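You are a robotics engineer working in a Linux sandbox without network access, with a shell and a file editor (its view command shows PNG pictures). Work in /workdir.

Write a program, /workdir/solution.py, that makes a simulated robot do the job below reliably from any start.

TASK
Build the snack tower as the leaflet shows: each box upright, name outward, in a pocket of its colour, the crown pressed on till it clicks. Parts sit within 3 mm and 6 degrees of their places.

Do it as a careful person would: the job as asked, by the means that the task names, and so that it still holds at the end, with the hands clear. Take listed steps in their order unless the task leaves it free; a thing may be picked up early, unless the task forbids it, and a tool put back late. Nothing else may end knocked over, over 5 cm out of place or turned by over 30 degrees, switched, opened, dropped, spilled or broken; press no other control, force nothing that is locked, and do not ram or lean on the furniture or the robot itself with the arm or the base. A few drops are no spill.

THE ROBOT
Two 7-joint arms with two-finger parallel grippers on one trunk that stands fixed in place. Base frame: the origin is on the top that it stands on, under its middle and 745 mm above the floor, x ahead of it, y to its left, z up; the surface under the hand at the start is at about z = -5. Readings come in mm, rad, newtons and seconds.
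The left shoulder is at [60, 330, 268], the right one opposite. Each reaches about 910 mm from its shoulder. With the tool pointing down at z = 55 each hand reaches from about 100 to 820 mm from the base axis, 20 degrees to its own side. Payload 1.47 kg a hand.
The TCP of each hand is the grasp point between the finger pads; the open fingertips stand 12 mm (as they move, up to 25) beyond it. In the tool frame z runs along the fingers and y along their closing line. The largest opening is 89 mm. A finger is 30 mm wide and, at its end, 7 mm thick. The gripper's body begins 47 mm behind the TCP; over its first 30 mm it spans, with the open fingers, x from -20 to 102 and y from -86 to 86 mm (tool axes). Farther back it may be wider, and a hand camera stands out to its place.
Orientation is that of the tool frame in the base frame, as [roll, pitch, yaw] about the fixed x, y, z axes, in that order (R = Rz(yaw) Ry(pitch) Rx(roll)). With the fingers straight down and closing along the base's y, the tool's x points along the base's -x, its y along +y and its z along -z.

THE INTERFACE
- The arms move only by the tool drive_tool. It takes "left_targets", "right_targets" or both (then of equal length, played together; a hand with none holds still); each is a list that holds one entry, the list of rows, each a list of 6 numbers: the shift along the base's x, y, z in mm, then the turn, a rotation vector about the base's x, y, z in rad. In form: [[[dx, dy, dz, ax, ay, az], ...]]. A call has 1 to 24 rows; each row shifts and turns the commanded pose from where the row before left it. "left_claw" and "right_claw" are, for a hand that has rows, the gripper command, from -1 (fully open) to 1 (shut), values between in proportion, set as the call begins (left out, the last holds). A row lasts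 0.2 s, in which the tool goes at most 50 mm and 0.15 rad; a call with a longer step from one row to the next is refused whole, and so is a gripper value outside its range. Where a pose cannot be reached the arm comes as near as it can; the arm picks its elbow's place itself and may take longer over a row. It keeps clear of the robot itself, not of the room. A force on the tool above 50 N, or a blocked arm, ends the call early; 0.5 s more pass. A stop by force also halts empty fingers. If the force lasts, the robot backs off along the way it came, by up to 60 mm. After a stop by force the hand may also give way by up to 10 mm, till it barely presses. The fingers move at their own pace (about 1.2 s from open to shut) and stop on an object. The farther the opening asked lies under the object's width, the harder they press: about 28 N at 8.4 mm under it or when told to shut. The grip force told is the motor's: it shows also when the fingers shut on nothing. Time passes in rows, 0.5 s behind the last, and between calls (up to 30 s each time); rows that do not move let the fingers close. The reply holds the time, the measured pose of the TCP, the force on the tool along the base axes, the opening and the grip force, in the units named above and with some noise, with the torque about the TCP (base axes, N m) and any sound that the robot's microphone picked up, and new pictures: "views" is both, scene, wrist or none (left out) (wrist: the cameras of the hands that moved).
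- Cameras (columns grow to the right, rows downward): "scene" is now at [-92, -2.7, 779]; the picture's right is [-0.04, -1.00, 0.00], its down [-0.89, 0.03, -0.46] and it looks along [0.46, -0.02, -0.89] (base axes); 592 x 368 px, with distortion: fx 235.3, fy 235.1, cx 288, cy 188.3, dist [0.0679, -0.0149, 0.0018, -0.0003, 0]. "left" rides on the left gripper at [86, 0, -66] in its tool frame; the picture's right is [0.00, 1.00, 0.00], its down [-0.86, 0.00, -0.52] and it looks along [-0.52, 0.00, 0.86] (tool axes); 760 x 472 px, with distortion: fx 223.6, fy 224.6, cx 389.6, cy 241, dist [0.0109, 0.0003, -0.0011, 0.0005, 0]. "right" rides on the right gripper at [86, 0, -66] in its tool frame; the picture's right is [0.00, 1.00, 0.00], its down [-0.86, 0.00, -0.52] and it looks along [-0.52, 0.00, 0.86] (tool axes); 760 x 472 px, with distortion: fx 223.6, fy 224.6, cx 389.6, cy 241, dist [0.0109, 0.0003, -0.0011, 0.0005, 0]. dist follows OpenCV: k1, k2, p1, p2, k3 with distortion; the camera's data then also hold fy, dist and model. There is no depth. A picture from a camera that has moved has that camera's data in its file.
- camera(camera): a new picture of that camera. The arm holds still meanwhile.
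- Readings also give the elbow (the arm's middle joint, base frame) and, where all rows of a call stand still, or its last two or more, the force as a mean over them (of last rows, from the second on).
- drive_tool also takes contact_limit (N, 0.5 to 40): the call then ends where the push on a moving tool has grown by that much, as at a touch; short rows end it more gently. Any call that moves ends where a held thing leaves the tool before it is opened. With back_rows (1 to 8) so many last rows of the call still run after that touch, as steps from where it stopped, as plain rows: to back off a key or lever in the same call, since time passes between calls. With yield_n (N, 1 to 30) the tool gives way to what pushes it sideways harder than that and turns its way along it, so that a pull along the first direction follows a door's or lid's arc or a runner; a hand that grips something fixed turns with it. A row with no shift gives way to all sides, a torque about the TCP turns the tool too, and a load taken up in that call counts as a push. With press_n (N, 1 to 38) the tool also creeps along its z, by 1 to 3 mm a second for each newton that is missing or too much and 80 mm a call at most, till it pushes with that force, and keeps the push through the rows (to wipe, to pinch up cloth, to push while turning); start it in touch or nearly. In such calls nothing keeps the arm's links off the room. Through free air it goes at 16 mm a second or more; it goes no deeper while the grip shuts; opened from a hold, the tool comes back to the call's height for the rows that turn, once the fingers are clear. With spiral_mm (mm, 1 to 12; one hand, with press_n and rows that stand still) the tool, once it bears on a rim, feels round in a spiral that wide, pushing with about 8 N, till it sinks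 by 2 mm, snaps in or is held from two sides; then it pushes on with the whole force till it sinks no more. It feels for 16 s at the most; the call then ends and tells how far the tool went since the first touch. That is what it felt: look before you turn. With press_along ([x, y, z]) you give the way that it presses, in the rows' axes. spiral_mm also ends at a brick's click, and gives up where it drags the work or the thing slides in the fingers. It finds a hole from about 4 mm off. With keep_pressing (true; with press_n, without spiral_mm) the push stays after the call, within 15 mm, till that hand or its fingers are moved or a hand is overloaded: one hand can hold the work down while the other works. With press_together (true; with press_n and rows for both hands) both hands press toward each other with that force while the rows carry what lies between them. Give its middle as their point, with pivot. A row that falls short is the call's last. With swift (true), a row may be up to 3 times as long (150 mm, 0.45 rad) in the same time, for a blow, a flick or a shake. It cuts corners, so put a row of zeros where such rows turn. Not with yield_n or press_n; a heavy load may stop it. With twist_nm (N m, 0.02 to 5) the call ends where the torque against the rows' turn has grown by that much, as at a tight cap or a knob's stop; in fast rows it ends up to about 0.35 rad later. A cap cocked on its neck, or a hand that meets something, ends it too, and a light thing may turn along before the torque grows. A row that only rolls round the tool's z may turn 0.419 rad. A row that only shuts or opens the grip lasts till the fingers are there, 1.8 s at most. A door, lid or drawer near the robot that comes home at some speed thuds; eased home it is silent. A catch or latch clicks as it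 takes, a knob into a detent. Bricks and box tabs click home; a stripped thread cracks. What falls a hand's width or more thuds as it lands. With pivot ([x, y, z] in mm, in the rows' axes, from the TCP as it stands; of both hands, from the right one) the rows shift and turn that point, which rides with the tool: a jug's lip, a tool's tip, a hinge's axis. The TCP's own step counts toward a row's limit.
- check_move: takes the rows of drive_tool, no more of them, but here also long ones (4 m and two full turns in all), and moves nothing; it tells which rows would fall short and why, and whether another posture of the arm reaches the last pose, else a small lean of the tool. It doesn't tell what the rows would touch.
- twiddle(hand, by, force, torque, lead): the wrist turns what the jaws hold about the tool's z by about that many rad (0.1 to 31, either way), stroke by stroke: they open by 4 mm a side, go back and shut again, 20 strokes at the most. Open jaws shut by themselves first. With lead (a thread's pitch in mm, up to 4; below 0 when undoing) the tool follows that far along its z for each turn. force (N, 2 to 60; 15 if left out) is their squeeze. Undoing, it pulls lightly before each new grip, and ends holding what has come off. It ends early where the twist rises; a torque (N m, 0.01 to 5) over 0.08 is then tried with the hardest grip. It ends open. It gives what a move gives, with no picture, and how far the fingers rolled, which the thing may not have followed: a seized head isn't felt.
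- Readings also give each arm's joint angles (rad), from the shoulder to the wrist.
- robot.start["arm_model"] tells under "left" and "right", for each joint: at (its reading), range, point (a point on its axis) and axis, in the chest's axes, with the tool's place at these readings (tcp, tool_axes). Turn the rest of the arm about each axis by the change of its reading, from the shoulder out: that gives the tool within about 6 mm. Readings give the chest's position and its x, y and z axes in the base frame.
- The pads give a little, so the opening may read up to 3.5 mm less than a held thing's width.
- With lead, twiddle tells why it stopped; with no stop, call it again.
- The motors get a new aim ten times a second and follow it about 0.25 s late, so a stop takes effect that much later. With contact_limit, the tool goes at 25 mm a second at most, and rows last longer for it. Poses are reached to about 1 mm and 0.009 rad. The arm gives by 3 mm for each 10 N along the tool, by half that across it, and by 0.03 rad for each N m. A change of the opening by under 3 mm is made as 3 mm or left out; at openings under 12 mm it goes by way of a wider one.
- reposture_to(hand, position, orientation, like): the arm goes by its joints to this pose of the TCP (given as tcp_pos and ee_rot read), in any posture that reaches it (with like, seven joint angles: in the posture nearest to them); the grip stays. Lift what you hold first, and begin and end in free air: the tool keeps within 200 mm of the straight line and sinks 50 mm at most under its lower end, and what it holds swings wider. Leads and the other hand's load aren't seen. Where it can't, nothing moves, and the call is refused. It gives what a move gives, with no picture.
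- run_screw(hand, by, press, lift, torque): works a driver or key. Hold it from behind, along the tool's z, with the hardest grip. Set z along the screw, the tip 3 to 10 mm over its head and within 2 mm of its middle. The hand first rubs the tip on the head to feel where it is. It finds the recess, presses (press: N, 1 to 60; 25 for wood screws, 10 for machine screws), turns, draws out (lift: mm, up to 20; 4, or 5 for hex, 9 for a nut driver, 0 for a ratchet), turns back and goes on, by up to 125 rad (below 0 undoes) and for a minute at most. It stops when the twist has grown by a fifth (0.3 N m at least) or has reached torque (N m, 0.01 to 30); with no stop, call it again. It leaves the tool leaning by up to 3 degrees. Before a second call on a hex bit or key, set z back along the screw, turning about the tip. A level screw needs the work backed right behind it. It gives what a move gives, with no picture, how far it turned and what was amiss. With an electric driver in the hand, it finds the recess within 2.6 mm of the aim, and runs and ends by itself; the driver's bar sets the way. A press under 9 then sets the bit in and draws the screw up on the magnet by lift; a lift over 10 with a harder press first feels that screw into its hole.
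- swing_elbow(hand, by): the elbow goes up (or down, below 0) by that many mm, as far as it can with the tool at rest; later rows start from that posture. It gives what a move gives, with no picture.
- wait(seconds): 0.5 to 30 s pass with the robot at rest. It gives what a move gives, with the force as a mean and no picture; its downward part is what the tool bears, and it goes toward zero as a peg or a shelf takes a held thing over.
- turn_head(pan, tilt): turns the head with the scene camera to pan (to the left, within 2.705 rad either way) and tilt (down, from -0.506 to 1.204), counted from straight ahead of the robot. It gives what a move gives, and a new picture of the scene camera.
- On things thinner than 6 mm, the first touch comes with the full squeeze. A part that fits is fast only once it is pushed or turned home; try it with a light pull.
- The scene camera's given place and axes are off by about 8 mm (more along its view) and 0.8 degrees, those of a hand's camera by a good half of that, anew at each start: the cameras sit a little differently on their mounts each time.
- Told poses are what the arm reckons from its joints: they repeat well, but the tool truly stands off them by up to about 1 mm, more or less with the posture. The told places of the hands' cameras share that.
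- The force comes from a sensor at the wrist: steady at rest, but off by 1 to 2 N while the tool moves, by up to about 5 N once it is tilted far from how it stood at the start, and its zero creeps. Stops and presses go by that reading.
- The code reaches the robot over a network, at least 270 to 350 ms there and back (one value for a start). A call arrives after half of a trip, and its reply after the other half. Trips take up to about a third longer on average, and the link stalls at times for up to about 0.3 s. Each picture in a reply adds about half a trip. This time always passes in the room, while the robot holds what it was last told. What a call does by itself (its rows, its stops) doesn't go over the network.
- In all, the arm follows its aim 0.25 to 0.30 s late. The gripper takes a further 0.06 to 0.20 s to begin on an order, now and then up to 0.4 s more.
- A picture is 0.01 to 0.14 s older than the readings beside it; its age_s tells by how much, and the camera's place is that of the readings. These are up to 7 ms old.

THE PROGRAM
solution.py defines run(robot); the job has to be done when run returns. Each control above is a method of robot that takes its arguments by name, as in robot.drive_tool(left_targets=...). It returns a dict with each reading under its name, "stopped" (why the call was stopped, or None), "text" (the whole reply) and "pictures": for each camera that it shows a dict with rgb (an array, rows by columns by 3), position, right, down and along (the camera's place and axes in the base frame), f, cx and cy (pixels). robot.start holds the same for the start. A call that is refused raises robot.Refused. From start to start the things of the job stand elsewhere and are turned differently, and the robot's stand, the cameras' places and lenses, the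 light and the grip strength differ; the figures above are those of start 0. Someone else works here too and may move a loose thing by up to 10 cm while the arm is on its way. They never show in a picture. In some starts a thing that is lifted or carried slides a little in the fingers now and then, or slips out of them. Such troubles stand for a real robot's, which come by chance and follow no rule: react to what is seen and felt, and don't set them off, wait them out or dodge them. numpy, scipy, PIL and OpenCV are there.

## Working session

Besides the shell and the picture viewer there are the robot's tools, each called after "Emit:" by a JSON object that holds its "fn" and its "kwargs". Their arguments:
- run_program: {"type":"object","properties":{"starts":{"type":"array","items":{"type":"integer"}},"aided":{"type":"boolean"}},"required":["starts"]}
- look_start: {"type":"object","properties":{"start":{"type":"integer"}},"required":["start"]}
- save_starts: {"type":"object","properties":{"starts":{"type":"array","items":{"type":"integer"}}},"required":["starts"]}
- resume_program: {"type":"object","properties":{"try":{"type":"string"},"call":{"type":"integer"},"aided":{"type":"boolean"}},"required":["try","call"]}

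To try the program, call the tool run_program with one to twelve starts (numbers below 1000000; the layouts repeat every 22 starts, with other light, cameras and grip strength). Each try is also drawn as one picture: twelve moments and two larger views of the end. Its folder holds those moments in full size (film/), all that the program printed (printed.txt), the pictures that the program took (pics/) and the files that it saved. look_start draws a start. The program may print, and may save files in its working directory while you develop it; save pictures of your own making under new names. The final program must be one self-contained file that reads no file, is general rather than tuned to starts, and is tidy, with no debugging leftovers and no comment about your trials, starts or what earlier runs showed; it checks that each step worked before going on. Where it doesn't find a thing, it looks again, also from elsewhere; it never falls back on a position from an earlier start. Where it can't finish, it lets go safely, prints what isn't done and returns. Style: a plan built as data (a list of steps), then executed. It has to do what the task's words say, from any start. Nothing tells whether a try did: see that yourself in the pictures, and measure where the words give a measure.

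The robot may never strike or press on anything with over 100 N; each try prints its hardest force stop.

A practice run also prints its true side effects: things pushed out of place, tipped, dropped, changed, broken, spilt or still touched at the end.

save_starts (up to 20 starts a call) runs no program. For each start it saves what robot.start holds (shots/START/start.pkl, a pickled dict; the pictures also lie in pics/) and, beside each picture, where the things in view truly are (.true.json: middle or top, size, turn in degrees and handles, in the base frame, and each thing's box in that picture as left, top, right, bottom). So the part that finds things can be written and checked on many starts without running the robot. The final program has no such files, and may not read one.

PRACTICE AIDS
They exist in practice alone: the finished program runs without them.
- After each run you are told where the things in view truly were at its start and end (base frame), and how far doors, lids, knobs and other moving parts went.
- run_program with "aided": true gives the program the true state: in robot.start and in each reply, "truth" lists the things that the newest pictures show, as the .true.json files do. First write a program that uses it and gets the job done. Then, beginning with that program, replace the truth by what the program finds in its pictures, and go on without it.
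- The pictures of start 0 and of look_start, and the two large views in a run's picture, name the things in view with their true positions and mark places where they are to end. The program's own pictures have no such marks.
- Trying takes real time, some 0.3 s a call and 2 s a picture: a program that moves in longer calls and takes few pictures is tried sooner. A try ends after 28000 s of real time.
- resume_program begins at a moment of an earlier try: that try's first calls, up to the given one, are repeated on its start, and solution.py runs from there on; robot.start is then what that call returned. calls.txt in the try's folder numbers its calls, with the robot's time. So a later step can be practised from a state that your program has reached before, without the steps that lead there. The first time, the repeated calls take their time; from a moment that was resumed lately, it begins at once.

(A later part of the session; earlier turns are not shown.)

Emit:
{"fn": "run_program", "kwargs": {"starts": [113,114,115,116,117,118,119,120,121,122,123,124], "aided": true}}

```text
start 113: the program ran to its end; ended at 1281 s after 584 calls; force stops 0; side effects: none; picture: runs/037_start113/film.png
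truly, at the start (base frame, mm): tower base middle [273.0, -114.0, 8.0], turned -100.0 degrees; tower drum middle [448.0, -119.0, 41.0], turned -143.0 degrees; upper tier middle [486.0, -310.0, 34.0], turned -90.0 degrees; wafer snack box middle [346.0, 82.0, 30.0], turned -92.0 degrees; cracker snack box middle [236.0, 95.0, 30.0], turned 113.0 degrees; wafer snack box middle [277.0, 162.0, 30.0], turned -61.0 degrees; cracker snack box middle [492.0, 213.0, 30.0], turned 101.0 degrees; wafer snack box middle [345.0, 169.0, 30.0], turned -45.0 degrees; cracker snack box middle [294.0, 34.0, 30.0], turned -31.0 degrees; wafer snack box middle [411.0, -194.0, 30.0], turned -90.0 degrees; cracker snack box middle [479.0, -5.0, 30.0], turned 58.0 degrees; coconut snack box middle [315.0, 263.0, 24.0], turned -154.0 degrees; coconut snack box middle [179.0, 131.0, 24.0], turned 164.0 degrees; coconut snack box middle [242.0, 263.0, 24.0], turned 30.0 degrees; coconut snack box middle [431.0, 197.0, 24.0], turned -99.0 degrees; large ribbon hoop middle [260.0, -328.0, 12.0], turned -93.0 degrees
truly, at the end (base frame, mm): tower base middle [273.0, -114.0, 8.0], turned -100.0 degrees; tower drum middle [273.0, -114.0, 55.0], turned 80.0 degrees; upper tier middle [273.0, -114.0, 127.0], turned -100.0 degrees; wafer snack box middle [205.0, -103.0, 44.0], turned -100.0 degrees; cracker snack box middle [234.0, -59.0, 44.0], turned -145.0 degrees; wafer snack box middle [339.0, -125.0, 44.0], turned 80.0 degrees; cracker snack box middle [216.0, -153.0, 44.0], turned -55.0 degrees; wafer snack box middle [285.0, -47.0, 44.0], turned 170.0 degrees; cracker snack box middle [328.0, -75.0, 44.0], turned 125.0 degrees; wafer snack box middle [261.0, -181.0, 44.0], turned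 -10.0 degrees; cracker snack box middle [311.0, -170.0, 44.0], turned 35.0 degrees; coconut snack box middle [280.0, -79.0, 122.0], turned 170.0 degrees; coconut snack box middle [237.0, -108.0, 122.0], turned -100.0 degrees; coconut snack box middle [267.0, -150.0, 122.0], turned -10.0 degrees; coconut snack box middle [309.0, -121.0, 122.0], turned 80.0 degrees; large ribbon hoop middle [266.0, -113.0, 42.0], turned -100.0 degrees
The tower is built.
END real 1455 cpu 102 sim 1281 calls 584 pics 150

start 114: the program ran to its end; ended at 1320 s after 590 calls; force stops 0; side effects: none; picture: runs/037_start114/film.png
truly, at the start (base frame, mm): tower base middle [304.0, -350.0, 12.0], turned -92.0 degrees; tower drum middle [480.0, -218.0, 45.0], turned -1.0 degrees; upper tier middle [541.0, -512.0, 38.0], turned -84.0 degrees; wafer snack box middle [463.0, -374.0, 35.0], turned 6.0 degrees; cracker snack box middle [117.0, -107.0, 35.0], turned 71.0 degrees; wafer snack box middle [483.0, -37.0, 35.0], turned 9.0 degrees; cracker snack box middle [181.0, -156.0, 35.0], turned 0.0 degrees; wafer snack box middle [519.0, -340.0, 35.0], turned 111.0 degrees; cracker snack box middle [126.0, -215.0, 35.0], turned 65.0 degrees; wafer snack box middle [68.0, -58.0, 35.0], turned 109.0 degrees; cracker snack box middle [251.0, -224.0, 35.0], turned -171.0 degrees; coconut snack box middle [445.0, -136.0, 28.0], turned -69.0 degrees; coconut snack box middle [34.0, -236.0, 28.0], turned 40.0 degrees; coconut snack box middle [386.0, -222.0, 28.0], turned -16.0 degrees; coconut snack box middle [323.0, -18.0, 28.0], turned -147.0 degrees; large ribbon hoop middle [281.0, -554.0, 16.0], turned -94.0 degrees
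truly, at the end (base frame, mm): tower base middle [304.0, -350.0, 12.0], turned -92.0 degrees; tower drum middle [304.0, -350.0, 59.0], turned -2.0 degrees; upper tier middle [304.0, -350.0, 131.0], turned 178.0 degrees; wafer snack box middle [372.0, -352.0, 49.0], turned 88.0 degrees; cracker snack box middle [258.0, -300.0, 49.0], turned -136.0 degrees; wafer snack box middle [306.0, -281.0, 49.0], turned 178.0 degrees; cracker snack box middle [350.0, -400.0, 49.0], turned 43.0 degrees; wafer snack box middle [301.0, -418.0, 49.0], turned -2.0 degrees; cracker snack box middle [254.0, -396.0, 49.0], turned -47.0 degrees; wafer snack box middle [236.0, -347.0, 49.0], turned -92.0 degrees; cracker snack box middle [354.0, -303.0, 49.0], turned 133.0 degrees; coconut snack box middle [302.0, -387.0, 126.0], turned -2.0 degrees; coconut snack box middle [267.0, -348.0, 126.0], turned -92.0 degrees; coconut snack box middle [341.0, -351.0, 126.0], turned 88.0 degrees; coconut snack box middle [305.0, -313.0, 126.0], turned 178.0 degrees; large ribbon hoop middle [305.0, -354.0, 46.0], turned -1.0 degrees
fit purple box: the purple box slipped out of the hand x1 | fit purple box: right hand would fall short: row 3, 4 (row 3: the arm  x2 | fit small hoop: the small hoop stands otherwise than it did x1
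The tower is built.
END real 1597 cpu 237 sim 1319 calls 590 pics 155

start 115: the program ran to its end; ended at 1118 s after 537 calls; force stops 0; side effects: none; picture: runs/037_start115/film.png
truly, at the start (base frame, mm): tower base middle [326.0, -403.0, 7.0], turned 5.0 degrees; tower drum middle [466.0, -353.0, 40.0], turned 178.0 degrees; upper tier middle [541.0, -558.0, 33.0], turned -84.0 degrees; wafer snack box middle [151.0, -473.0, 29.0], turned -110.0 degrees; cracker snack box middle [544.0, -44.0, 29.0], turned -35.0 degrees; wafer snack box middle [532.0, -290.0, 29.0], turned -31.0 degrees; cracker snack box middle [154.0, -67.0, 29.0], turned 129.0 degrees; wafer snack box middle [332.0, -87.0, 29.0], turned 76.0 degrees; cracker snack box middle [168.0, -244.0, 29.0], turned 127.0 degrees; wafer snack box middle [274.0, -80.0, 29.0], turned 26.0 degrees; cracker snack box middle [471.0, -193.0, 29.0], turned 15.0 degrees; coconut snack box middle [285.0, -256.0, 23.0], turned 114.0 degrees; coconut snack box middle [382.0, -203.0, 23.0], turned 46.0 degrees; coconut snack box middle [471.0, -258.0, 23.0], turned 97.0 degrees; coconut snack box middle [112.0, -169.0, 23.0], turned -45.0 degrees; large ribbon hoop middle [314.0, -610.0, 11.0], turned -82.0 degrees
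truly, at the end (base frame, mm): tower base middle [326.0, -403.0, 7.0], turned 5.0 degrees; tower drum middle [326.0, -404.0, 54.0], turned -175.0 degrees; upper tier middle [327.0, -404.0, 126.0], turned 5.0 degrees; wafer snack box middle [258.0, -410.0, 43.0], turned -85.0 degrees; cracker snack box middle [378.0, -446.0, 43.0], turned 50.0 degrees; wafer snack box middle [393.0, -397.0, 43.0], turned 95.0 degrees; cracker snack box middle [274.0, -360.0, 43.0], turned -130.0 degrees; wafer snack box middle [319.0, -336.0, 43.0], turned -175.0 degrees; cracker snack box middle [283.0, -456.0, 43.0], turned -40.0 degrees; wafer snack box middle [332.0, -471.0, 43.0], turned 5.0 degrees; cracker snack box middle [370.0, -350.0, 43.0], turned 140.0 degrees; coconut snack box middle [363.0, -400.0, 121.0], turned 95.0 degrees; coconut snack box middle [324.0, -367.0, 121.0], turned -175.0 degrees; coconut snack box middle [330.0, -441.0, 121.0], turned 5.0 degrees; coconut snack box middle [290.0, -407.0, 121.0], turned -85.0 degrees; large ribbon hoop middle [320.0, -404.0, 41.0], turned -85.0 degrees
fit small hoop: the small hoop stands otherwise than it did x1 | fit crown: a part is no longer where it was x1
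The tower is built.
END real 1343 cpu 105 sim 1117 calls 537 pics 147

start 116: the program ran to its end; ended at 1256 s after 573 calls; force stops 2, the hardest at 72 N; side effects: none; picture: runs/037_start116/film.png
truly, at the start (base frame, mm): tower base middle [326.0, -225.0, 12.0], turned -85.0 degrees; tower drum middle [426.0, -63.0, 44.0], turned 81.0 degrees; upper tier middle [383.0, -398.0, 38.0], turned -175.0 degrees; wafer snack box middle [189.0, -174.0, 34.0], turned 164.0 degrees; cracker snack box middle [474.0, 122.0, 34.0], turned 84.0 degrees; wafer snack box middle [181.0, -232.0, 34.0], turned 16.0 degrees; cracker snack box middle [490.0, -300.0, 34.0], turned 59.0 degrees; wafer snack box middle [113.0, -175.0, 34.0], turned 45.0 degrees; cracker snack box middle [342.0, -73.0, 34.0], turned 26.0 degrees; wafer snack box middle [250.0, -49.0, 34.0], turned 36.0 degrees; cracker snack box middle [472.0, -217.0, 34.0], turned 27.0 degrees; coconut snack box middle [110.0, -16.0, 28.0], turned 167.0 degrees; coconut snack box middle [206.0, 72.0, 28.0], turned 48.0 degrees; coconut snack box middle [367.0, 118.0, 28.0], turned -179.0 degrees; coconut snack box middle [333.0, 2.0, 28.0], turned -134.0 degrees; large ribbon hoop middle [212.0, -446.0, 16.0], turned 3.0 degrees
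truly, at the end (base frame, mm): tower base middle [326.0, -225.0, 12.0], turned -85.0 degrees; tower drum middle [327.0, -224.0, 58.0], turned 5.0 degrees; upper tier middle [327.0, -224.0, 131.0], turned 4.0 degrees; wafer snack box middle [394.0, -219.0, 48.0], turned 95.0 degrees; cracker snack box middle [379.0, -269.0, 48.0], turned 50.0 degrees; wafer snack box middle [259.0, -230.0, 48.0], turned -85.0 degrees; cracker snack box middle [370.0, -173.0, 48.0], turned 140.0 degrees; wafer snack box middle [321.0, -157.0, 48.0], turned -175.0 degrees; cracker snack box middle [283.0, -277.0, 48.0], turned -40.0 degrees; wafer snack box middle [332.0, -293.0, 48.0], turned 5.0 degrees; cracker snack box middle [275.0, -181.0, 48.0], turned -131.0 degrees; coconut snack box middle [325.0, -188.0, 126.0], turned -176.0 degrees; coconut snack box middle [363.0, -221.0, 126.0], turned 94.0 degrees; coconut snack box middle [290.0, -228.0, 126.0], turned -86.0 degrees; coconut snack box middle [330.0, -261.0, 126.0], turned 4.0 degrees; large ribbon hoop middle [322.0, -226.0, 46.0], turned -85.0 degrees
fit small hoop: a part is no longer where it was x1 | fit small hoop: the small hoop slipped out of the hand x1 | fit small hoop: the right hand did not get where it was sent x1 | fit small hoop: the right arm was stopped on its way x1
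The tower is built.
END real 1471 cpu 133 sim 1255 calls 573 pics 154

start 117: the simulator could not run this start; take another

start 118: the program ran to its end; ended at 1249 s after 575 calls; force stops 0; side effects: none; picture: runs/037_start118/film.png
truly, at the start (base frame, mm): tower base middle [273.0, -227.0, 5.0], turned -102.0 degrees; tower drum middle [421.0, 81.0, 38.0], turned 52.0 degrees; upper tier middle [430.0, -446.0, 31.0], turned -99.0 degrees; wafer snack box middle [142.0, -58.0, 28.0], turned 124.0 degrees; cracker snack box middle [495.0, 106.0, 28.0], turned -106.0 degrees; wafer snack box middle [153.0, -128.0, 28.0], turned 107.0 degrees; cracker snack box middle [125.0, 14.0, 28.0], turned -173.0 degrees; wafer snack box middle [431.0, -312.0, 28.0], turned -148.0 degrees; cracker snack box middle [412.0, -200.0, 28.0], turned 60.0 degrees; wafer snack box middle [423.0, -33.0, 28.0], turned 53.0 degrees; cracker snack box middle [220.0, -77.0, 28.0], turned 37.0 degrees; coconut snack box middle [265.0, 9.0, 21.0], turned 67.0 degrees; coconut snack box middle [219.0, 42.0, 21.0], turned 55.0 degrees; coconut snack box middle [416.0, -108.0, 21.0], turned 43.0 degrees; coconut snack box middle [202.0, 186.0, 21.0], turned -127.0 degrees; large ribbon hoop middle [209.0, -453.0, 9.0], turned -98.0 degrees
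truly, at the end (base frame, mm): tower base middle [268.0, -223.0, 5.0], turned -102.0 degrees; tower drum middle [268.0, -223.0, 52.0], turned -13.0 degrees; upper tier middle [268.0, -224.0, 124.0], turned -14.0 degrees; wafer snack box middle [282.0, -157.0, 42.0], turned 168.0 degrees; cracker snack box middle [304.0, -281.0, 42.0], turned 33.0 degrees; wafer snack box middle [334.0, -237.0, 42.0], turned 77.0 degrees; cracker snack box middle [211.0, -260.0, 42.0], turned -58.0 degrees; wafer snack box middle [202.0, -209.0, 42.0], turned -103.0 degrees; cracker snack box middle [231.0, -166.0, 42.0], turned -147.0 degrees; wafer snack box middle [254.0, -290.0, 42.0], turned -12.0 degrees; cracker snack box middle [324.0, -187.0, 42.0], turned 123.0 degrees; coconut snack box middle [277.0, -188.0, 119.0], turned 166.0 degrees; coconut snack box middle [258.0, -259.0, 119.0], turned -14.0 degrees; coconut snack box middle [303.0, -233.0, 119.0], turned 76.0 degrees; coconut snack box middle [233.0, -215.0, 119.0], turned -104.0 degrees; large ribbon hoop middle [266.0, -229.0, 39.0], turned -12.0 degrees
fit large hoop: a part is no longer where it was x1
The tower is built.
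END real 1469 cpu 107 sim 1248 calls 575 pics 152

start 119: the program ran to its end; ended at 1270 s after 590 calls; force stops 0; side effects: none; picture: runs/037_start119/film.png
truly, at the start (base frame, mm): tower base middle [267.0, -334.0, 8.0], turned -5.0 degrees; tower drum middle [462.0, -349.0, 40.0], turned -175.0 degrees; upper tier middle [445.0, -539.0, 34.0], turned -94.0 degrees; wafer snack box middle [373.0, -39.0, 30.0], turned 138.0 degrees; cracker snack box middle [465.0, -119.0, 30.0], turned -31.0 degrees; wafer snack box middle [289.0, -34.0, 30.0], turned -9.0 degrees; cracker snack box middle [138.0, 18.0, 30.0], turned 153.0 degrees; wafer snack box middle [261.0, -86.0, 30.0], turned 107.0 degrees; cracker snack box middle [150.0, -157.0, 30.0], turned 55.0 degrees; wafer snack box middle [487.0, -189.0, 30.0], turned 166.0 degrees; cracker snack box middle [458.0, -56.0, 30.0], turned -114.0 degrees; coconut snack box middle [135.0, -222.0, 24.0], turned -125.0 degrees; coconut snack box middle [295.0, 30.0, 24.0], turned 44.0 degrees; coconut snack box middle [68.0, -109.0, 24.0], turned -132.0 degrees; coconut snack box middle [483.0, -266.0, 24.0], turned -6.0 degrees; large ribbon hoop middle [48.0, -520.0, 12.0], turned 179.0 degrees
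truly, at the end (base frame, mm): tower base middle [282.0, -334.0, 8.0], turned -5.0 degrees; tower drum middle [282.0, -334.0, 54.0], turned -95.0 degrees; upper tier middle [283.0, -334.0, 127.0], turned -6.0 degrees; wafer snack box middle [350.0, -341.0, 44.0], turned 85.0 degrees; cracker snack box middle [231.0, -378.0, 44.0], turned -50.0 degrees; wafer snack box middle [276.0, -402.0, 44.0], turned -5.0 degrees; cracker snack box middle [335.0, -291.0, 44.0], turned 130.0 degrees; wafer snack box middle [288.0, -267.0, 44.0], turned 174.0 degrees; cracker snack box middle [239.0, -283.0, 44.0], turned -140.0 degrees; wafer snack box middle [215.0, -328.0, 44.0], turned -95.0 degrees; cracker snack box middle [326.0, -387.0, 44.0], turned 40.0 degrees; coconut snack box middle [246.0, -330.0, 122.0], turned -96.0 degrees; coconut snack box middle [280.0, -370.0, 122.0], turned -6.0 degrees; coconut snack box middle [287.0, -297.0, 122.0], turned 174.0 degrees; coconut snack box middle [319.0, -337.0, 122.0], turned 84.0 degrees; large ribbon hoop middle [282.0, -341.0, 42.0], turned -5.0 degrees
fit large hoop: the large hoop stands otherwise than it did x1
The tower is built.
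END real 1532 cpu 164 sim 1270 calls 590 pics 153

start 120: the program ran to its end; ended at 1240 s after 586 calls; force stops 0; side effects: none; picture: runs/037_start120/film.png
truly, at the start (base frame, mm): tower base middle [232.0, -294.0, 10.0], turned -106.0 degrees; tower drum middle [429.0, -232.0, 42.0], turned -109.0 degrees; upper tier middle [313.0, -536.0, 35.0], turned 75.0 degrees; wafer snack box middle [297.0, -76.0, 32.0], turned 11.0 degrees; cracker snack box middle [238.0, -116.0, 32.0], turned -164.0 degrees; wafer snack box middle [10.0, -236.0, 32.0], turned 85.0 degrees; cracker snack box middle [293.0, -172.0, 32.0], turned -127.0 degrees; wafer snack box middle [156.0, -25.0, 32.0], turned 177.0 degrees; cracker snack box middle [145.0, -91.0, 32.0], turned 50.0 degrees; wafer snack box middle [281.0, 14.0, 32.0], turned 10.0 degrees; cracker snack box middle [409.0, -310.0, 32.0], turned 109.0 degrees; coconut snack box middle [135.0, 64.0, 25.0], turned -131.0 degrees; coconut snack box middle [56.0, -168.0, 25.0], turned -9.0 degrees; coconut snack box middle [353.0, -181.0, 25.0], turned -160.0 degrees; coconut snack box middle [440.0, -130.0, 25.0], turned -44.0 degrees; large ribbon hoop middle [98.0, -497.0, 13.0], turned -104.0 degrees
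truly, at the end (base frame, mm): tower base middle [275.0, -297.0, 10.0], turned -106.0 degrees; tower drum middle [276.0, -297.0, 56.0], turned -15.0 degrees; upper tier middle [276.0, -296.0, 128.0], turned 75.0 degrees; wafer snack box middle [341.0, -315.0, 46.0], turned 74.0 degrees; cracker snack box middle [335.0, -263.0, 46.0], turned 119.0 degrees; wafer snack box middle [258.0, -362.0, 46.0], turned -15.0 degrees; cracker snack box middle [216.0, -329.0, 46.0], turned -60.0 degrees; wafer snack box middle [210.0, -279.0, 46.0], turned -106.0 degrees; cracker snack box middle [242.0, -238.0, 46.0], turned -151.0 degrees; wafer snack box middle [294.0, -232.0, 46.0], turned 164.0 degrees; cracker snack box middle [310.0, -356.0, 46.0], turned 29.0 degrees; coconut snack box middle [266.0, -332.0, 123.0], turned -16.0 degrees; coconut snack box middle [311.0, -306.0, 123.0], turned 75.0 degrees; coconut snack box middle [241.0, -286.0, 123.0], turned -105.0 degrees; coconut snack box middle [286.0, -261.0, 123.0], turned 165.0 degrees; large ribbon hoop middle [274.0, -302.0, 43.0], turned -16.0 degrees
fit large hoop: the hand missed the large hoop x1 | fit purple box: left hand would fall short: row 4, 5 (row 4: the arm w x1
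The tower is built.
END real 1462 cpu 114 sim 1239 calls 583 pics 152

start 121: the program ran to its end; ended at 1285 s after 589 calls; force stops 0; side effects: none; picture: runs/037_start121/film.png
truly, at the start (base frame, mm): tower base middle [334.0, -9.0, 14.0], turned -79.0 degrees; tower drum middle [274.0, 124.0, 47.0], turned 104.0 degrees; upper tier middle [525.0, -149.0, 40.0], turned -76.0 degrees; wafer snack box middle [300.0, 213.0, 36.0], turned -39.0 degrees; cracker snack box middle [66.0, 110.0, 36.0], turned 37.0 degrees; wafer snack box middle [345.0, 351.0, 36.0], turned -156.0 degrees; cracker snack box middle [203.0, -95.0, 36.0], turned 101.0 degrees; wafer snack box middle [515.0, 29.0, 36.0], turned 69.0 degrees; cracker snack box middle [161.0, 10.0, 36.0], turned -88.0 degrees; wafer snack box middle [303.0, 283.0, 36.0], turned 35.0 degrees; cracker snack box middle [382.0, 443.0, 36.0], turned 123.0 degrees; coconut snack box middle [225.0, 241.0, 30.0], turned 16.0 degrees; coconut snack box middle [365.0, 139.0, 30.0], turned -65.0 degrees; coconut snack box middle [228.0, 369.0, 30.0], turned 34.0 degrees; coconut snack box middle [249.0, 193.0, 30.0], turned 115.0 degrees; large ribbon hoop middle [337.0, -221.0, 18.0], turned -83.0 degrees
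truly, at the end (base frame, mm): tower base middle [329.0, -5.0, 14.0], turned -79.0 degrees; tower drum middle [330.0, -5.0, 61.0], turned -170.0 degrees; upper tier middle [330.0, -6.0, 133.0], turned -80.0 degrees; wafer snack box middle [262.0, -19.0, 50.0], turned -79.0 degrees; cracker snack box middle [273.0, 34.0, 50.0], turned -124.0 degrees; wafer snack box middle [316.0, 61.0, 50.0], turned -169.0 degrees; cracker snack box middle [368.0, 50.0, 50.0], turned 146.0 degrees; wafer snack box middle [397.0, 8.0, 50.0], turned 101.0 degrees; cracker snack box middle [291.0, -62.0, 50.0], turned -34.0 degrees; wafer snack box middle [342.0, -72.0, 50.0], turned 11.0 degrees; cracker snack box middle [387.0, -43.0, 50.0], turned 56.0 degrees; coconut snack box middle [367.0, 1.0, 128.0], turned 100.0 degrees; coconut snack box middle [294.0, -13.0, 128.0], turned -80.0 degrees; coconut snack box middle [324.0, 31.0, 128.0], turned -170.0 degrees; coconut snack box middle [337.0, -42.0, 128.0], turned 10.0 degrees; large ribbon hoop middle [324.0, -6.0, 48.0], turned -79.0 degrees
fit purple box: the purple box stands otherwise than it did x1
The tower is built.
END real 1509 cpu 98 sim 1284 calls 589 pics 152

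start 122: the program ran to its end; ended at 1386 s after 625 calls; force stops 0; side effects: none; picture: runs/037_start122/film.png
truly, at the start (base frame, mm): tower base middle [296.0, -307.0, 10.0], turned -87.0 degrees; tower drum middle [484.0, -147.0, 43.0], turned -22.0 degrees; upper tier middle [506.0, -460.0, 36.0], turned -88.0 degrees; wafer snack box middle [458.0, -337.0, 32.0], turned -178.0 degrees; cracker snack box middle [168.0, -172.0, 32.0], turned -2.0 degrees; wafer snack box middle [146.0, -245.0, 32.0], turned 11.0 degrees; cracker snack box middle [432.0, 102.0, 32.0], turned 173.0 degrees; wafer snack box middle [256.0, -56.0, 32.0], turned -13.0 degrees; cracker snack box middle [513.0, -288.0, 32.0], turned -115.0 degrees; wafer snack box middle [357.0, -62.0, 32.0], turned 99.0 degrees; cracker snack box middle [95.0, -36.0, 32.0], turned -138.0 degrees; coconut snack box middle [291.0, 22.0, 26.0], turned -146.0 degrees; coconut snack box middle [95.0, -198.0, 26.0], turned 116.0 degrees; coconut snack box middle [360.0, -133.0, 26.0], turned 104.0 degrees; coconut snack box middle [301.0, -130.0, 26.0], turned 177.0 degrees; large ribbon hoop middle [286.0, -516.0, 14.0], turned 87.0 degrees
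truly, at the end (base frame, mm): tower base middle [297.0, -307.0, 10.0], turned -87.0 degrees; tower drum middle [297.0, -307.0, 57.0], turned 3.0 degrees; upper tier middle [297.0, -308.0, 129.0], turned -177.0 degrees; wafer snack box middle [364.0, -303.0, 46.0], turned 93.0 degrees; cracker snack box middle [246.0, -262.0, 46.0], turned -132.0 degrees; wafer snack box middle [228.0, -311.0, 46.0], turned -87.0 degrees; cracker snack box middle [342.0, -256.0, 46.0], turned 138.0 degrees; wafer snack box middle [300.0, -375.0, 46.0], turned 3.0 degrees; cracker snack box middle [348.0, -353.0, 46.0], turned 49.0 degrees; wafer snack box middle [292.0, -239.0, 46.0], turned -177.0 degrees; cracker snack box middle [251.0, -358.0, 46.0], turned -42.0 degrees; coconut snack box middle [295.0, -271.0, 124.0], turned -177.0 degrees; coconut snack box middle [260.0, -310.0, 124.0], turned -87.0 degrees; coconut snack box middle [300.0, -344.0, 124.0], turned 3.0 degrees; coconut snack box middle [334.0, -306.0, 124.0], turned 93.0 degrees; large ribbon hoop middle [297.0, -302.0, 44.0], turned -177.0 degrees
fit green box: the green box slipped out of the hand x1 | fit large hoop: a part is no longer where it was x1
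The tower is built.
END real 1585 cpu 178 sim 1385 calls 621 pics 161

start 123: the program ran to its end; ended at 1566 s after 714 calls; force stops 0; side effects: none; picture: runs/037_start123/film.png
truly, at the start (base frame, mm): tower base middle [342.0, -83.0, 7.0], turned -92.0 degrees; tower drum middle [423.0, 197.0, 39.0], turned -21.0 degrees; upper tier middle [475.0, -290.0, 33.0], turned -89.0 degrees; wafer snack box middle [534.0, -88.0, 29.0], turned -72.0 degrees; cracker snack box middle [314.0, 208.0, 29.0], turned -10.0 degrees; wafer snack box middle [210.0, -28.0, 29.0], turned 65.0 degrees; cracker snack box middle [526.0, 108.0, 29.0], turned -176.0 degrees; wafer snack box middle [96.0, 128.0, 29.0], turned 170.0 degrees; cracker snack box middle [260.0, 105.0, 29.0], turned -160.0 degrees; wafer snack box middle [344.0, 93.0, 29.0], turned 25.0 degrees; cracker snack box middle [195.0, 151.0, 29.0], turned -79.0 degrees; coconut snack box middle [233.0, 212.0, 23.0], turned -17.0 degrees; coconut snack box middle [402.0, 88.0, 23.0], turned 117.0 degrees; coconut snack box middle [439.0, 271.0, 23.0], turned -70.0 degrees; coconut snack box middle [551.0, 247.0, 23.0], turned 114.0 degrees; large ribbon hoop middle [248.0, -325.0, 11.0], turned -79.0 degrees
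truly, at the end (base frame, mm): tower base middle [343.0, -83.0, 7.0], turned -92.0 degrees; tower drum middle [343.0, -83.0, 53.0], turned 88.0 degrees; upper tier middle [343.0, -83.0, 126.0], turned 178.0 degrees; wafer snack box middle [345.0, -14.0, 43.0], turned 178.0 degrees; cracker snack box middle [293.0, -129.0, 43.0], turned -47.0 degrees; wafer snack box middle [275.0, -81.0, 43.0], turned -92.0 degrees; cracker snack box middle [297.0, -33.0, 43.0], turned -137.0 degrees; wafer snack box middle [410.0, -85.0, 43.0], turned 88.0 degrees; cracker snack box middle [390.0, -132.0, 43.0], turned 43.0 degrees; wafer snack box middle [341.0, -151.0, 43.0], turned -2.0 degrees; cracker snack box middle [392.0, -37.0, 43.0], turned 133.0 degrees; coconut snack box middle [342.0, -121.0, 121.0], turned -2.0 degrees; coconut snack box middle [307.0, -82.0, 121.0], turned -92.0 degrees; coconut snack box middle [345.0, -47.0, 121.0], turned 178.0 degrees; coconut snack box middle [381.0, -85.0, 121.0], turned 88.0 degrees; large ribbon hoop middle [337.0, -81.0, 41.0], turned -92.0 degrees
fit drum: the drum slipped out of the hand x1 | fit yellow box: the yellow box slipped out of the hand x1 | fit green box: the green box slipped out of the hand x1 | inspect base: a green box is out of its seat x1 | fit large hoop: the large hoop stands otherwise than it did x1
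The tower is built.
END real 1712 cpu 163 sim 1565 calls 714 pics 185

start 124: the program ran to its end; ended at 1116 s after 537 calls; force stops 0; side effects: none; picture: runs/037_start124/film.png
truly, at the start (base frame, mm): tower base middle [298.0, -273.0, 12.0], turned -100.0 degrees; tower drum middle [422.0, 49.0, 45.0], turned 113.0 degrees; upper tier middle [439.0, -486.0, 38.0], turned -96.0 degrees; wafer snack box middle [463.0, -234.0, 35.0], turned -100.0 degrees; cracker snack box middle [303.0, -129.0, 35.0], turned -25.0 degrees; wafer snack box middle [340.0, -44.0, 35.0], turned -123.0 degrees; cracker snack box middle [79.0, -184.0, 35.0], turned 67.0 degrees; wafer snack box middle [117.0, 43.0, 35.0], turned 60.0 degrees; cracker snack box middle [243.0, 82.0, 35.0], turned -11.0 degrees; wafer snack box middle [171.0, 124.0, 35.0], turned -11.0 degrees; cracker snack box middle [146.0, -64.0, 35.0], turned 122.0 degrees; coconut snack box middle [210.0, 29.0, 28.0], turned 158.0 degrees; coconut snack box middle [165.0, -152.0, 28.0], turned -84.0 degrees; coconut snack box middle [346.0, 78.0, 28.0], turned 8.0 degrees; coconut snack box middle [397.0, -110.0, 28.0], turned 6.0 degrees; large ribbon hoop middle [211.0, -523.0, 16.0], turned -121.0 degrees
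truly, at the end (base frame, mm): tower base middle [298.0, -273.0, 12.0], turned -100.0 degrees; tower drum middle [298.0, -273.0, 59.0], turned -100.0 degrees; upper tier middle [298.0, -273.0, 131.0], turned -10.0 degrees; wafer snack box middle [364.0, -285.0, 49.0], turned 80.0 degrees; cracker snack box middle [353.0, -234.0, 49.0], turned 125.0 degrees; wafer snack box middle [231.0, -261.0, 49.0], turned -101.0 degrees; cracker snack box middle [241.0, -313.0, 49.0], turned -55.0 degrees; wafer snack box middle [309.0, -206.0, 49.0], turned 170.0 degrees; cracker snack box middle [258.0, -218.0, 49.0], turned -145.0 degrees; wafer snack box middle [286.0, -341.0, 49.0], turned -10.0 degrees; cracker snack box middle [338.0, -329.0, 49.0], turned 34.0 degrees; coconut snack box middle [305.0, -237.0, 126.0], turned 170.0 degrees; coconut snack box middle [263.0, -266.0, 126.0], turned -100.0 degrees; coconut snack box middle [292.0, -309.0, 126.0], turned -10.0 degrees; coconut snack box middle [335.0, -279.0, 126.0], turned 79.0 degrees; large ribbon hoop middle [297.0, -280.0, 46.0], turned -10.0 degrees
The tower is built.
END real 1339 cpu 93 sim 1115 calls 537 pics 143
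```

```bash
cd /workdir; ls runs/037_start116; grep -n "slipped\|did not get\|was stopped" runs/037_start116/trace.txt; n=$(grep -n "slipped" runs/037_start116/trace.txt | head -1 | cut -d: -f1); sed -n "$((n-12)),$((n+70))p" runs/037_start116/trace.txt | cut -c1-260
```

```text
calls.txt
film
film.png
log.pkl
pics
printed.txt
solution.py
trace.txt
263:!! fit small hoop: the small hoop slipped out of the hand
267:!! fit small hoop: the right hand did not get where it was sent
271:!! fit small hoop: the right arm was stopped on its way
   track purple box [109, 110, 111] OK m1.84 q1.18 s1.13 w3061 n280 [ 0.5  0.1 -0.2 -0.5 -0.2  1.7] off [ 0.1  0.4  0.2 -0.3 -0.4 -1.7]
STEP call 410 t920 fit small hoop
MOVE call 410 t920 small hoop right 0 c9 w4 g0 lean 0/0 [ 614.3 -456.5   -2.7] [ 326.9 -224.8  148.8]
   track small hoop [112] OK m1.63 q1.09 s0.97 w2646 n189 [-1.1  0.   1.1  0.  -0.  -7. ]
   track small hoop [113] LOST m-0.42 q-0.84 s0.08 w3110 n159 [-0.7 -1.5 -0.5  0.   0.   0. ]
!! fit small hoop: a part is no longer where it was
MOVE call 422 t943 small hoop right 0 c10 w4 g0 lean 0/0 [ 696.8 -459.7   -2.5] [ 326.9 -224.8  148.8]
   track small hoop [116] OK m1.69 q1.16 s0.99 w2728 n190 [-0.1  0.3  0.6 -0.  -0.  -1. ]
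   track small hoop [117] OK m1.76 q1.12 s1.09 w2893 n160 [ 0.2 -0.2 -0.5 -0.   0.  -1. ]
   feel (5,) False [ 0.2 -0.3  0.1  0.4 -0.1 -0. ] [ 0.5  0.6 -0.2]
   held gap 4.3 F 26.3 [0.3 0.  0.2 0.  0.  0. ]
   call 431 drive_tool stopped in row 5 (right hand): the held thing left the tool; the commanded pose is now the measured one None
!! fit small hoop: the small hoop slipped out of the hand
MOVE call 437 t978 small hoop right 0 c9 w4 g0 lean 0/0 [ 692.  -457.5   -3.2] [ 326.9 -224.8  148.8]
   track small hoop [120] OK m1.63 q1.15 s0.94 w2488 n190 [ 0.   0.4  0.6  0.  -0.  -1. ]
   call 442 drive_tool stopped in row 2 (right hand): the force on the tool passed its limit at 72 N (the readings are from after the stop); the commanded pose is now the measured one None
!! fit small hoop: the right hand did not get where it was sent
MOVE call 443 t992 small hoop right 0 c9 w4 g0 lean 0/0 [ 691.6 -457.5   -3.8] [ 326.9 -224.8  148.8]
   call 446 reposture_to stopped (right hand): the force on the tool passed its limit at 66 N (the readings are from after the stop); the commanded pose is now the measured one None
   POSTURE 446 [-0.19, 0.97, 0.0, 0.82, -0.0, 1.36, -1.69] [-0.23, 0.81, 0.04, 1.08, -0.02, 1.15, -1.7]
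!! fit small hoop: the right arm was stopped on its way
MOVE call 447 t1004 small hoop right 0 c10 w4 g0 lean 0/0 [ 691.6 -457.5   -3.8] [ 326.9 -224.8  148.8]
   track small hoop [121] OK m1.76 q1.18 s1.05 w2532 n183 [-0.9  0.3 -0.4  0.  -0.   2. ]
   track small hoop [122] OK m1.79 q1.14 s1.11 w2939 n148 [ 0.6 -0.  -0.6 -0.   0.   2. ]
   feel (5,) False [ 0.  -0.4  0.3  0.   0.2  0. ] [ 0.7  0.3 -0.6]
   held gap 4.3 F 26.1 [-0.   0.   0.2  0.   0.   0. ]
   track small hoop [123] OK m1.83 q1.24 s1.09 w2923 n113 [-0.5 -0.2  0.4 -0.1 -0.3  0.2]
   track tier [123] OK m1.59 q1.00 s0.99 w2798 n304 [ 0.2 -0.1 -0.4 -0.   0.  -0.1] off [ 0.1 -0.3 -0.6  0.4 -0.   2. ]
   feel (5,) False [ 0.1 -0.2 -0.8  0.1  0.   0.2] [ 0.6  0.6 -0.5]
   track small hoop [124] OK m1.85 q1.25 s1.11 w3125 n113 [ 0.  -0.2 -0.1 -0.  -0.1  0. ]
   track tier [124] OK m1.51 q0.99 s0.92 w2877 n398 [-0.1  0.2  0.6 -0.   0.   0.1] off [ 0.1 -0.1 -1.2  0.4 -0.   1.9]
   feel (1.2, 3) False [-0.4 -0.5 -1.  -0.2  0.  -0.1] [ 0.6  0.5 -0.4]
   feel (2, 3) False [ 0.1 -0.5 -1.  -0.2  0.  -0.1] [ 0.6  0.6 -0.4]
   track small hoop [125] OK m1.81 q1.16 s1.12 w2661 n96 [ 0.1  0.1 -0.2 -0.1  0.1 -0.1]
   track tier [126] OK m1.56 q1.01 s0.95 w3936 n502 [-0.2  0.   0.1  0.  -0.  -0.1] off [ 0.2  0.  -1.4  0.4 -0.   2. ]
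STEP call 468 t1046 centre small hoop
   track base [127, 128, 129] OK m1.17 q0.63 s0.79 w13085 n1351 [ 0.1  0.3  0.2 -0.   0.  -0.1]
   track tier [127, 128, 129] OK m1.32 q0.78 s0.86 w16931 n1900 [ 0.3  0.  -0.6 -0.   0.2  0.3] off [ 0.5 -0.1 -0.8  0.3 -0.2  1.7]
   track small hoop [127, 128, 129] OK m1.36 q0.72 s0.93 w3333 n353 [  1.9  -2.   -0.6  -0.3  -0.1 -10. ] off [ 2.4  1.4  0.6 -0.2  0.2 10. ]
MOVE call 475 t1064 small hoop left 0 c4 w40 g0 lean 0/0 [ 328.3 -227.4  109.4] [ 326.7 -225.1  108.8]
   track tier [130] OK m1.40 q0.71 s0.98 w5495 n551 [-0.5  0.4  0.5  0.   0.   0.2] off [ 0.9 -0.5 -1.3  0.3 -0.2  1.6]
   track tier [131] OK m1.42 q0.83 s0.92 w5098 n484 [ 0.1 -0.4 -0.2  0.  -0.  -0. ] off [ 0.5 -0.5 -1.1  0.3 -0.2  1.6]
   feel (5,) False [ 0.   0.4 -0.3 -0.1 -0.2  0.1] [ 0.2 -0.7 -0.4]
   held gap 39.1 F 15.2 [ 0.   0.  -0.4  0.   0.   0. ]
   feel (5,) False [0.4 0.3 0.  0.1 0.1 0.1] [ 0.1 -0.3 -0.3]
   feel (2, 8) False [-0.6 -0.4  2.7 -0.1 -0.  -0. ] [-1.3 -0.1  3.4]
   track tier [132] OK m1.45 q0.89 s0.91 w3899 n406 [ 0.4  0.4  1.  -0.   0.   1.3] off [ 0.9 -0.  -2.   0.3 -0.2  0.3]
   track base [133, 134, 135] OK m1.18 q0.61 s0.82 w13648 n1359 [-0.  -0.2 -0.1  0.  -0.   0. ]
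   track tier [133, 134, 135] OK m1.40 q0.87 s0.88 w17279 n1915 [-0.2 -0.9 -1.4  0.1 -0.1 -0.1] off [ 0.4  0.6 -0.7  0.4 -0.1  0.4]
   track small hoop [133, 134, 135] OK m1.43 q0.98 s0.85 w3285 n352 [ 0.1 -0.2 -0.4  0.  -0.2  1. ] off [ 0.   0.2  0.4 -0.   0.2 -1. ]
STEP call 500 t1118 fit crown
MOVE call 500 t1118 crown right 0 c1 w38 g0 lean 0/0 [ 303.  -571.2   -2.6] [ 327.6 -224.8  161.6]
   track crown [136] OK m1.81 q1.07 s1.17 w1058 n55 [ 0.3 -0.2 -0.1 -0.  -0.  -0. ]
   track crown [137] OK m1.65 q1.07 s1.01 w1039 n55 [ 0.6 -0.1 -0.2 -0.   0.   0. ]
   feel (5,) False [-0.   0.3 -0.1 -0.   0.1  0.1] [ 0.6  0.4 -0.4]
   held gap 35.5 F 21.7 [-0.  0.  0.  0.  0.  0.]
   track crown [138] OK m1.73 q1.08 s1.08 w910 n55 [-0.2  0.   0.   0.1 -0.2  0. ]
   track tier [138] OK m1.33 q0.78 s0.86 w5151 n646 [-0.3 -0.1  0.8 -0.   0.  -0.1] off [ 0.6  0.6 -1.4  0.4 -0.   0.5]
   feel (5,) False [ 0.   0.3  0.4 -0.3 -0.   0.1] [ 0.3  0.6 -0.3]
   track crown [139] OK m1.74 q1.07 s1.10 w913 n55 [-0.1  0.1 -0.1  0.1  0.2 -0. ]
   track tier [139] OK m1.33 q0.77 s0.87 w4960 n490 [-0.1  0.1 -0.6  0.  -0.   0.5] off [ 0.7  0.6 -0.9  0.4 -0.1  0.1]
   feel (1.2, 3) False [-0.1  0.   0.6  0.3 -0.1  0.2] [ 0.2  0.2 -0.6]
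   feel (2, 4) True [ 0.1  0.2  5.5  0.3 -0.1  0.2] [-0.1  0.5  0.2]
   track tier [140] OK m1.35 q0.79 s0.88 w4743 n529 [-0.1 -0.1  0.9 -0.   0.  -0.3] off [ 0.8  0.6 -1.8  0.4 -0.1  0.4]
   track crown [140] OK m1.76 q1.07 s1.12 w1059 n55 [-0.4 -0.3 -0.8 -0.   0.  -0. ]
STEP call 520 t1158 press crown
   track tier [141] OK m1.40 q0.89 s0.86 w4988 n605 [-0.2 -0.1  0.5 -0.  -0.   0. ] off [ 0.9  0.5 -2.3  0.4 -0.1  0.4]
   track tier [142] OK m1.37 q0.78 s0.90 w6502 n568 [ 0.3  0.2 -1.2  0.   0.   0.1] off [ 0.6  0.7 -1.1  0.4 -0.1  0.3]
   feel (5,) True [ 0.1 -0.5  4.6 -0.2  0.2 -0.3] [0.1 0.3 0.1]
   call 537 drive_tool None snap
STEP call 538 t1181 fit topper
MOVE call 538 t1181 topper right 0 c0 w5 g0 lean 2/0 [496.3  40.    9.1] [ 327.5 -225.5  175.9]
   track topper [143] OK m1.63 q0.68 s1.22 w91 n38 [ 0.1  0.3  0.   0.1 -0.4  0.1]
   track topper [144] OK m1.78 q1.02 s1.17 w134 n38 [-0.1  0.   0.  -0.1  0.2 -0.1]
   feel (5,) False [-0.1  0.2 -0.1 -0.2  0.1 -0.1] [ 0.6  0.5 -0.4]
   held gap 5.3 F 26.1 [-0.1  0.  -0.3  0.   0.   0. ]
   track topper [145] OK m1.82 q0.95 s1.25 w100 n41 [-1.1  0.1 -0.  -0.  -0.8 -0. ]
   track crown [145] OK m1.72 q1.04 s1.09 w790 n55 [ 0.6 -0.2 -0.1  0.   0.   0. ] off [-0.1 -0.5  0.8 -0.  -0.  -0.1]
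   feel (5,) False [ 0.3 -0.2 -1.1  0.1 -0.1 -0.1] [ 0.4  0.1 -0.7]
   track topper [146] OK m1.35 q0.25 s1.20 w100 n40 [-0.3 -0.1  0.   0.1 -0.1  0. ]
   track crown [146] OK m1.74 q1.08 s1.10 w958 n47 [ 0.4 -0.   0.1 -0.  -0.   0. ] off [-0.5 -0.5  0.7 -0.  -0.  -0.1]
   feel (1.2, 3) False [ 0.1 -0.7 -0.3  0.1  0.4  0.4] [ 0.2  0.2 -0.5]
   feel (2, 4) True [ 0.4 -0.9  3.2 -0.1 -0.  -0.1] [ 0.3 -0.2  0.8]
```

```bash
cd /workdir && sed -n '432,452p' runs/037_start116/calls.txt | cut -c1-330; cat src/70_arms.py
```

```text
432 967.5 s drive_tool
433 969.8 s reposture_to
434 972.0 s drive_tool
435 973.1 s drive_tool
436 977.6 s reposture_to
437 978.6 s drive_tool
438 985.9 s drive_tool
439 988.3 s reposture_to
440 988.6 s check_move
441 989.7 s drive_tool
442 991.1 s drive_tool
443 992.2 s drive_tool
444 995.5 s drive_tool
445 998.4 s reposture_to
446 1001.5 s reposture_to
447 1004.3 s reposture_to
448 1006.0 s drive_tool
449 1010.2 s reposture_to
450 1010.5 s check_move
451 1011.6 s drive_tool
452 1013.4 s drive_tool


# ---------------------------------------------------------------- driving the robot

class Setback(Exception):
    """Something went wrong that another attempt may mend."""


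class OutOfReach(Setback):
    """The robot cannot make a move that the planner took for possible."""


class Blocked(OutOfReach):
    """An arm has met something that the program did not know of."""


class Rig:
    """The robot with its latest readings."""

    def __init__(self, robot):
        self.robot, self.reply, self.clicked = robot, robot.start, False
        self.arms = {side: Arm(self, side) for side in SIDES}

    def call(self, control, **arguments):
        try:
            reply = getattr(self.robot, control)(**arguments)
        except self.robot.Refused as refusal:
            raise OutOfReach(f"{control} was refused: {refusal}") from None
        if "left_tcp_pos" in reply:
            self.reply = reply
        self.clicked |= any(word in str(reply.get("heard")) for word in ("snap", "click"))
        return reply


class Arm:
    """One arm.  load: the thing in its hand, at the pose held in the tool's frame.
    way_out: the pose in free air from which the hand has come down.
    aim: the place that the TCP was last told to take."""

    def __init__(self, rig, side):
        self.rig, self.side, self.lens = rig, side, Lens()
        self.load = self.held = self.way_out = None
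        self.aim = self.reading("tcp_pos")

    def reading(self, name):
        return np.array(self.rig.reply[f"{self.side}_{name}"], float)

    @property
    def tool(self):
        rotation = Rotation.from_euler("xyz", self.reading("ee_rot"))
        return frame(self.reading("tcp_pos"), rotation.as_matrix())

    @property
    def joints(self):
        return self.reading("joint angles")

    @property
    def gap(self):
        return float(self.reading("finger_gap").clip(0, 89))

    @property
    def other(self):
        return self.rig.arms[SIDES[self.side == SIDES[0]]]

    def is_gripping(self):
        return self.gap > 1.5 and self.reading("grasp_force") > 3

    def act(self, control, aim, **arguments):
        """Makes a call that moves this arm; tells whether it was stopped on the way."""
        stopped = self.rig.call(control, **arguments)["stopped"]
        way, reached = unit(aim - self.aim), self.reading("tcp_pos")
        self.aim = self.aim + way * (way @ (reached - self.aim)) if stopped else aim
        if stopped and ("is now the measured" in stopped or length(self.aim - reached) > 5):
            self.aim = reached
        if self.load and not self.is_gripping():
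            thing, self.load = self.load, None
            thing.pose, thing.last_place = None, (self.tool @ self.held)[:3, 3]
            raise Setback(f"the {thing.name} slipped out of the hand")
        return bool(stopped)

    def drive(self, rows, **options):
        for first in range(0, len(rows), 24):
            part = np.array(rows[first:first + 24], float)
            options[f"{self.side}_targets"] = [part.tolist()]
            if self.act("drive_tool", self.aim + part[:, :3].sum(0), **options):
                return True
        return False

    def rows_to(self, pose, pace):
        twist = twist_between(frame(self.aim, self.tool[:3, :3]), pose)
        count = int(max(length(twist[:3]) / pace, length(twist[3:]) / 0.1)) + 1
        return [twist / count] * count

    def check_reach(self, pose):
        rows = {f"{self.side}_targets": [np.array(self.rows_to(pose, 30)[:24]).tolist()]}
        verdict = self.rig.call("check_move", **rows)["text"]
        if "would fall short" in verdict:
            raise OutOfReach(verdict)

    def glide(self, pose, pace=30):
        """Moves straight to a pose through free air, so many mm in a row."""
        if self.drive(self.rows_to(pose, pace)) or apart(self.tool, pose)[0] > 6:
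            self.aim = self.reading("tcp_pos")
            raise OutOfReach(f"the {self.side} hand did not get where it was sent")

    def feel(self, pose, pace, limit=5):
        """Moves slowly to a pose; tells whether it ended at a touch."""
        return self.drive(self.rows_to(pose, pace), contact_limit=limit)

    def withdraw(self):
        pose, self.way_out = self.way_out, None
        if pose is not None:
            try:
                self.drive(self.rows_to(pose, 20))
            except Setback:
                self.drive(self.rows_to(pose, 20))
                raise

    def swing(self, joints):
        """Moves straight in its joints; tells whether it was stopped."""
        tool = arm_at(self.side, joints)[0]
        angles = Rotation.from_matrix(tool[:3, :3]).as_euler("xyz")
        return self.act("reposture_to", tool[:3, 3], hand=self.side, like=joints.tolist(),
                        position=tool[:3, 3].tolist(), orientation=angles.tolist())

    def go(self, joints):
        """Takes a posture, in stages if the tool would swing wide; turns back at an obstacle."""
        start, change = self.joints, abs(joints - self.joints).max()
        tools = arm_at(self.side, np.linspace(start, joints, 21))[0]
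        track = tools[:, :3, 3]
        if change < 0.02:
            return
        if (length(track - np.linspace(track[0], track[-1], 21)).max() < 150
                and track[:, 2].min() > track[[0, -1], 2].min() - 35):
            try:
                stopped = self.swing(joints)
            except OutOfReach:
                if change < 0.5:
                    self.check_reach(tools[-1])
                    return self.glide(tools[-1])
            else:
                if stopped:
                    self.swing(start)
                    raise Blocked(f"the {self.side} arm was stopped on its way")
                return
        self.go((start + joints) / 2)
        if abs(joints - self.joints).max() > 0.8 * change:
            raise OutOfReach(f"the {self.side} arm does not take the posture asked")
        self.go(joints)

    def set_gap(self, gap):
        claw = float(np.clip(1 - gap / 44.5, -1, 1))
        self.drive([np.zeros(6)], **{f"{self.side}_claw": claw})

    def look(self):
        self.drive([np.zeros(6)], views="wrist")
        balls = np.r_[TRUNK_BALLS, arm_at(self.side, self.joints)[1][:8],
                      robot_balls(self.other.side, self.other.joints)]
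        return View(self.rig.reply["pictures"][self.side], self.lens, self.tool, self.gap, balls)
```

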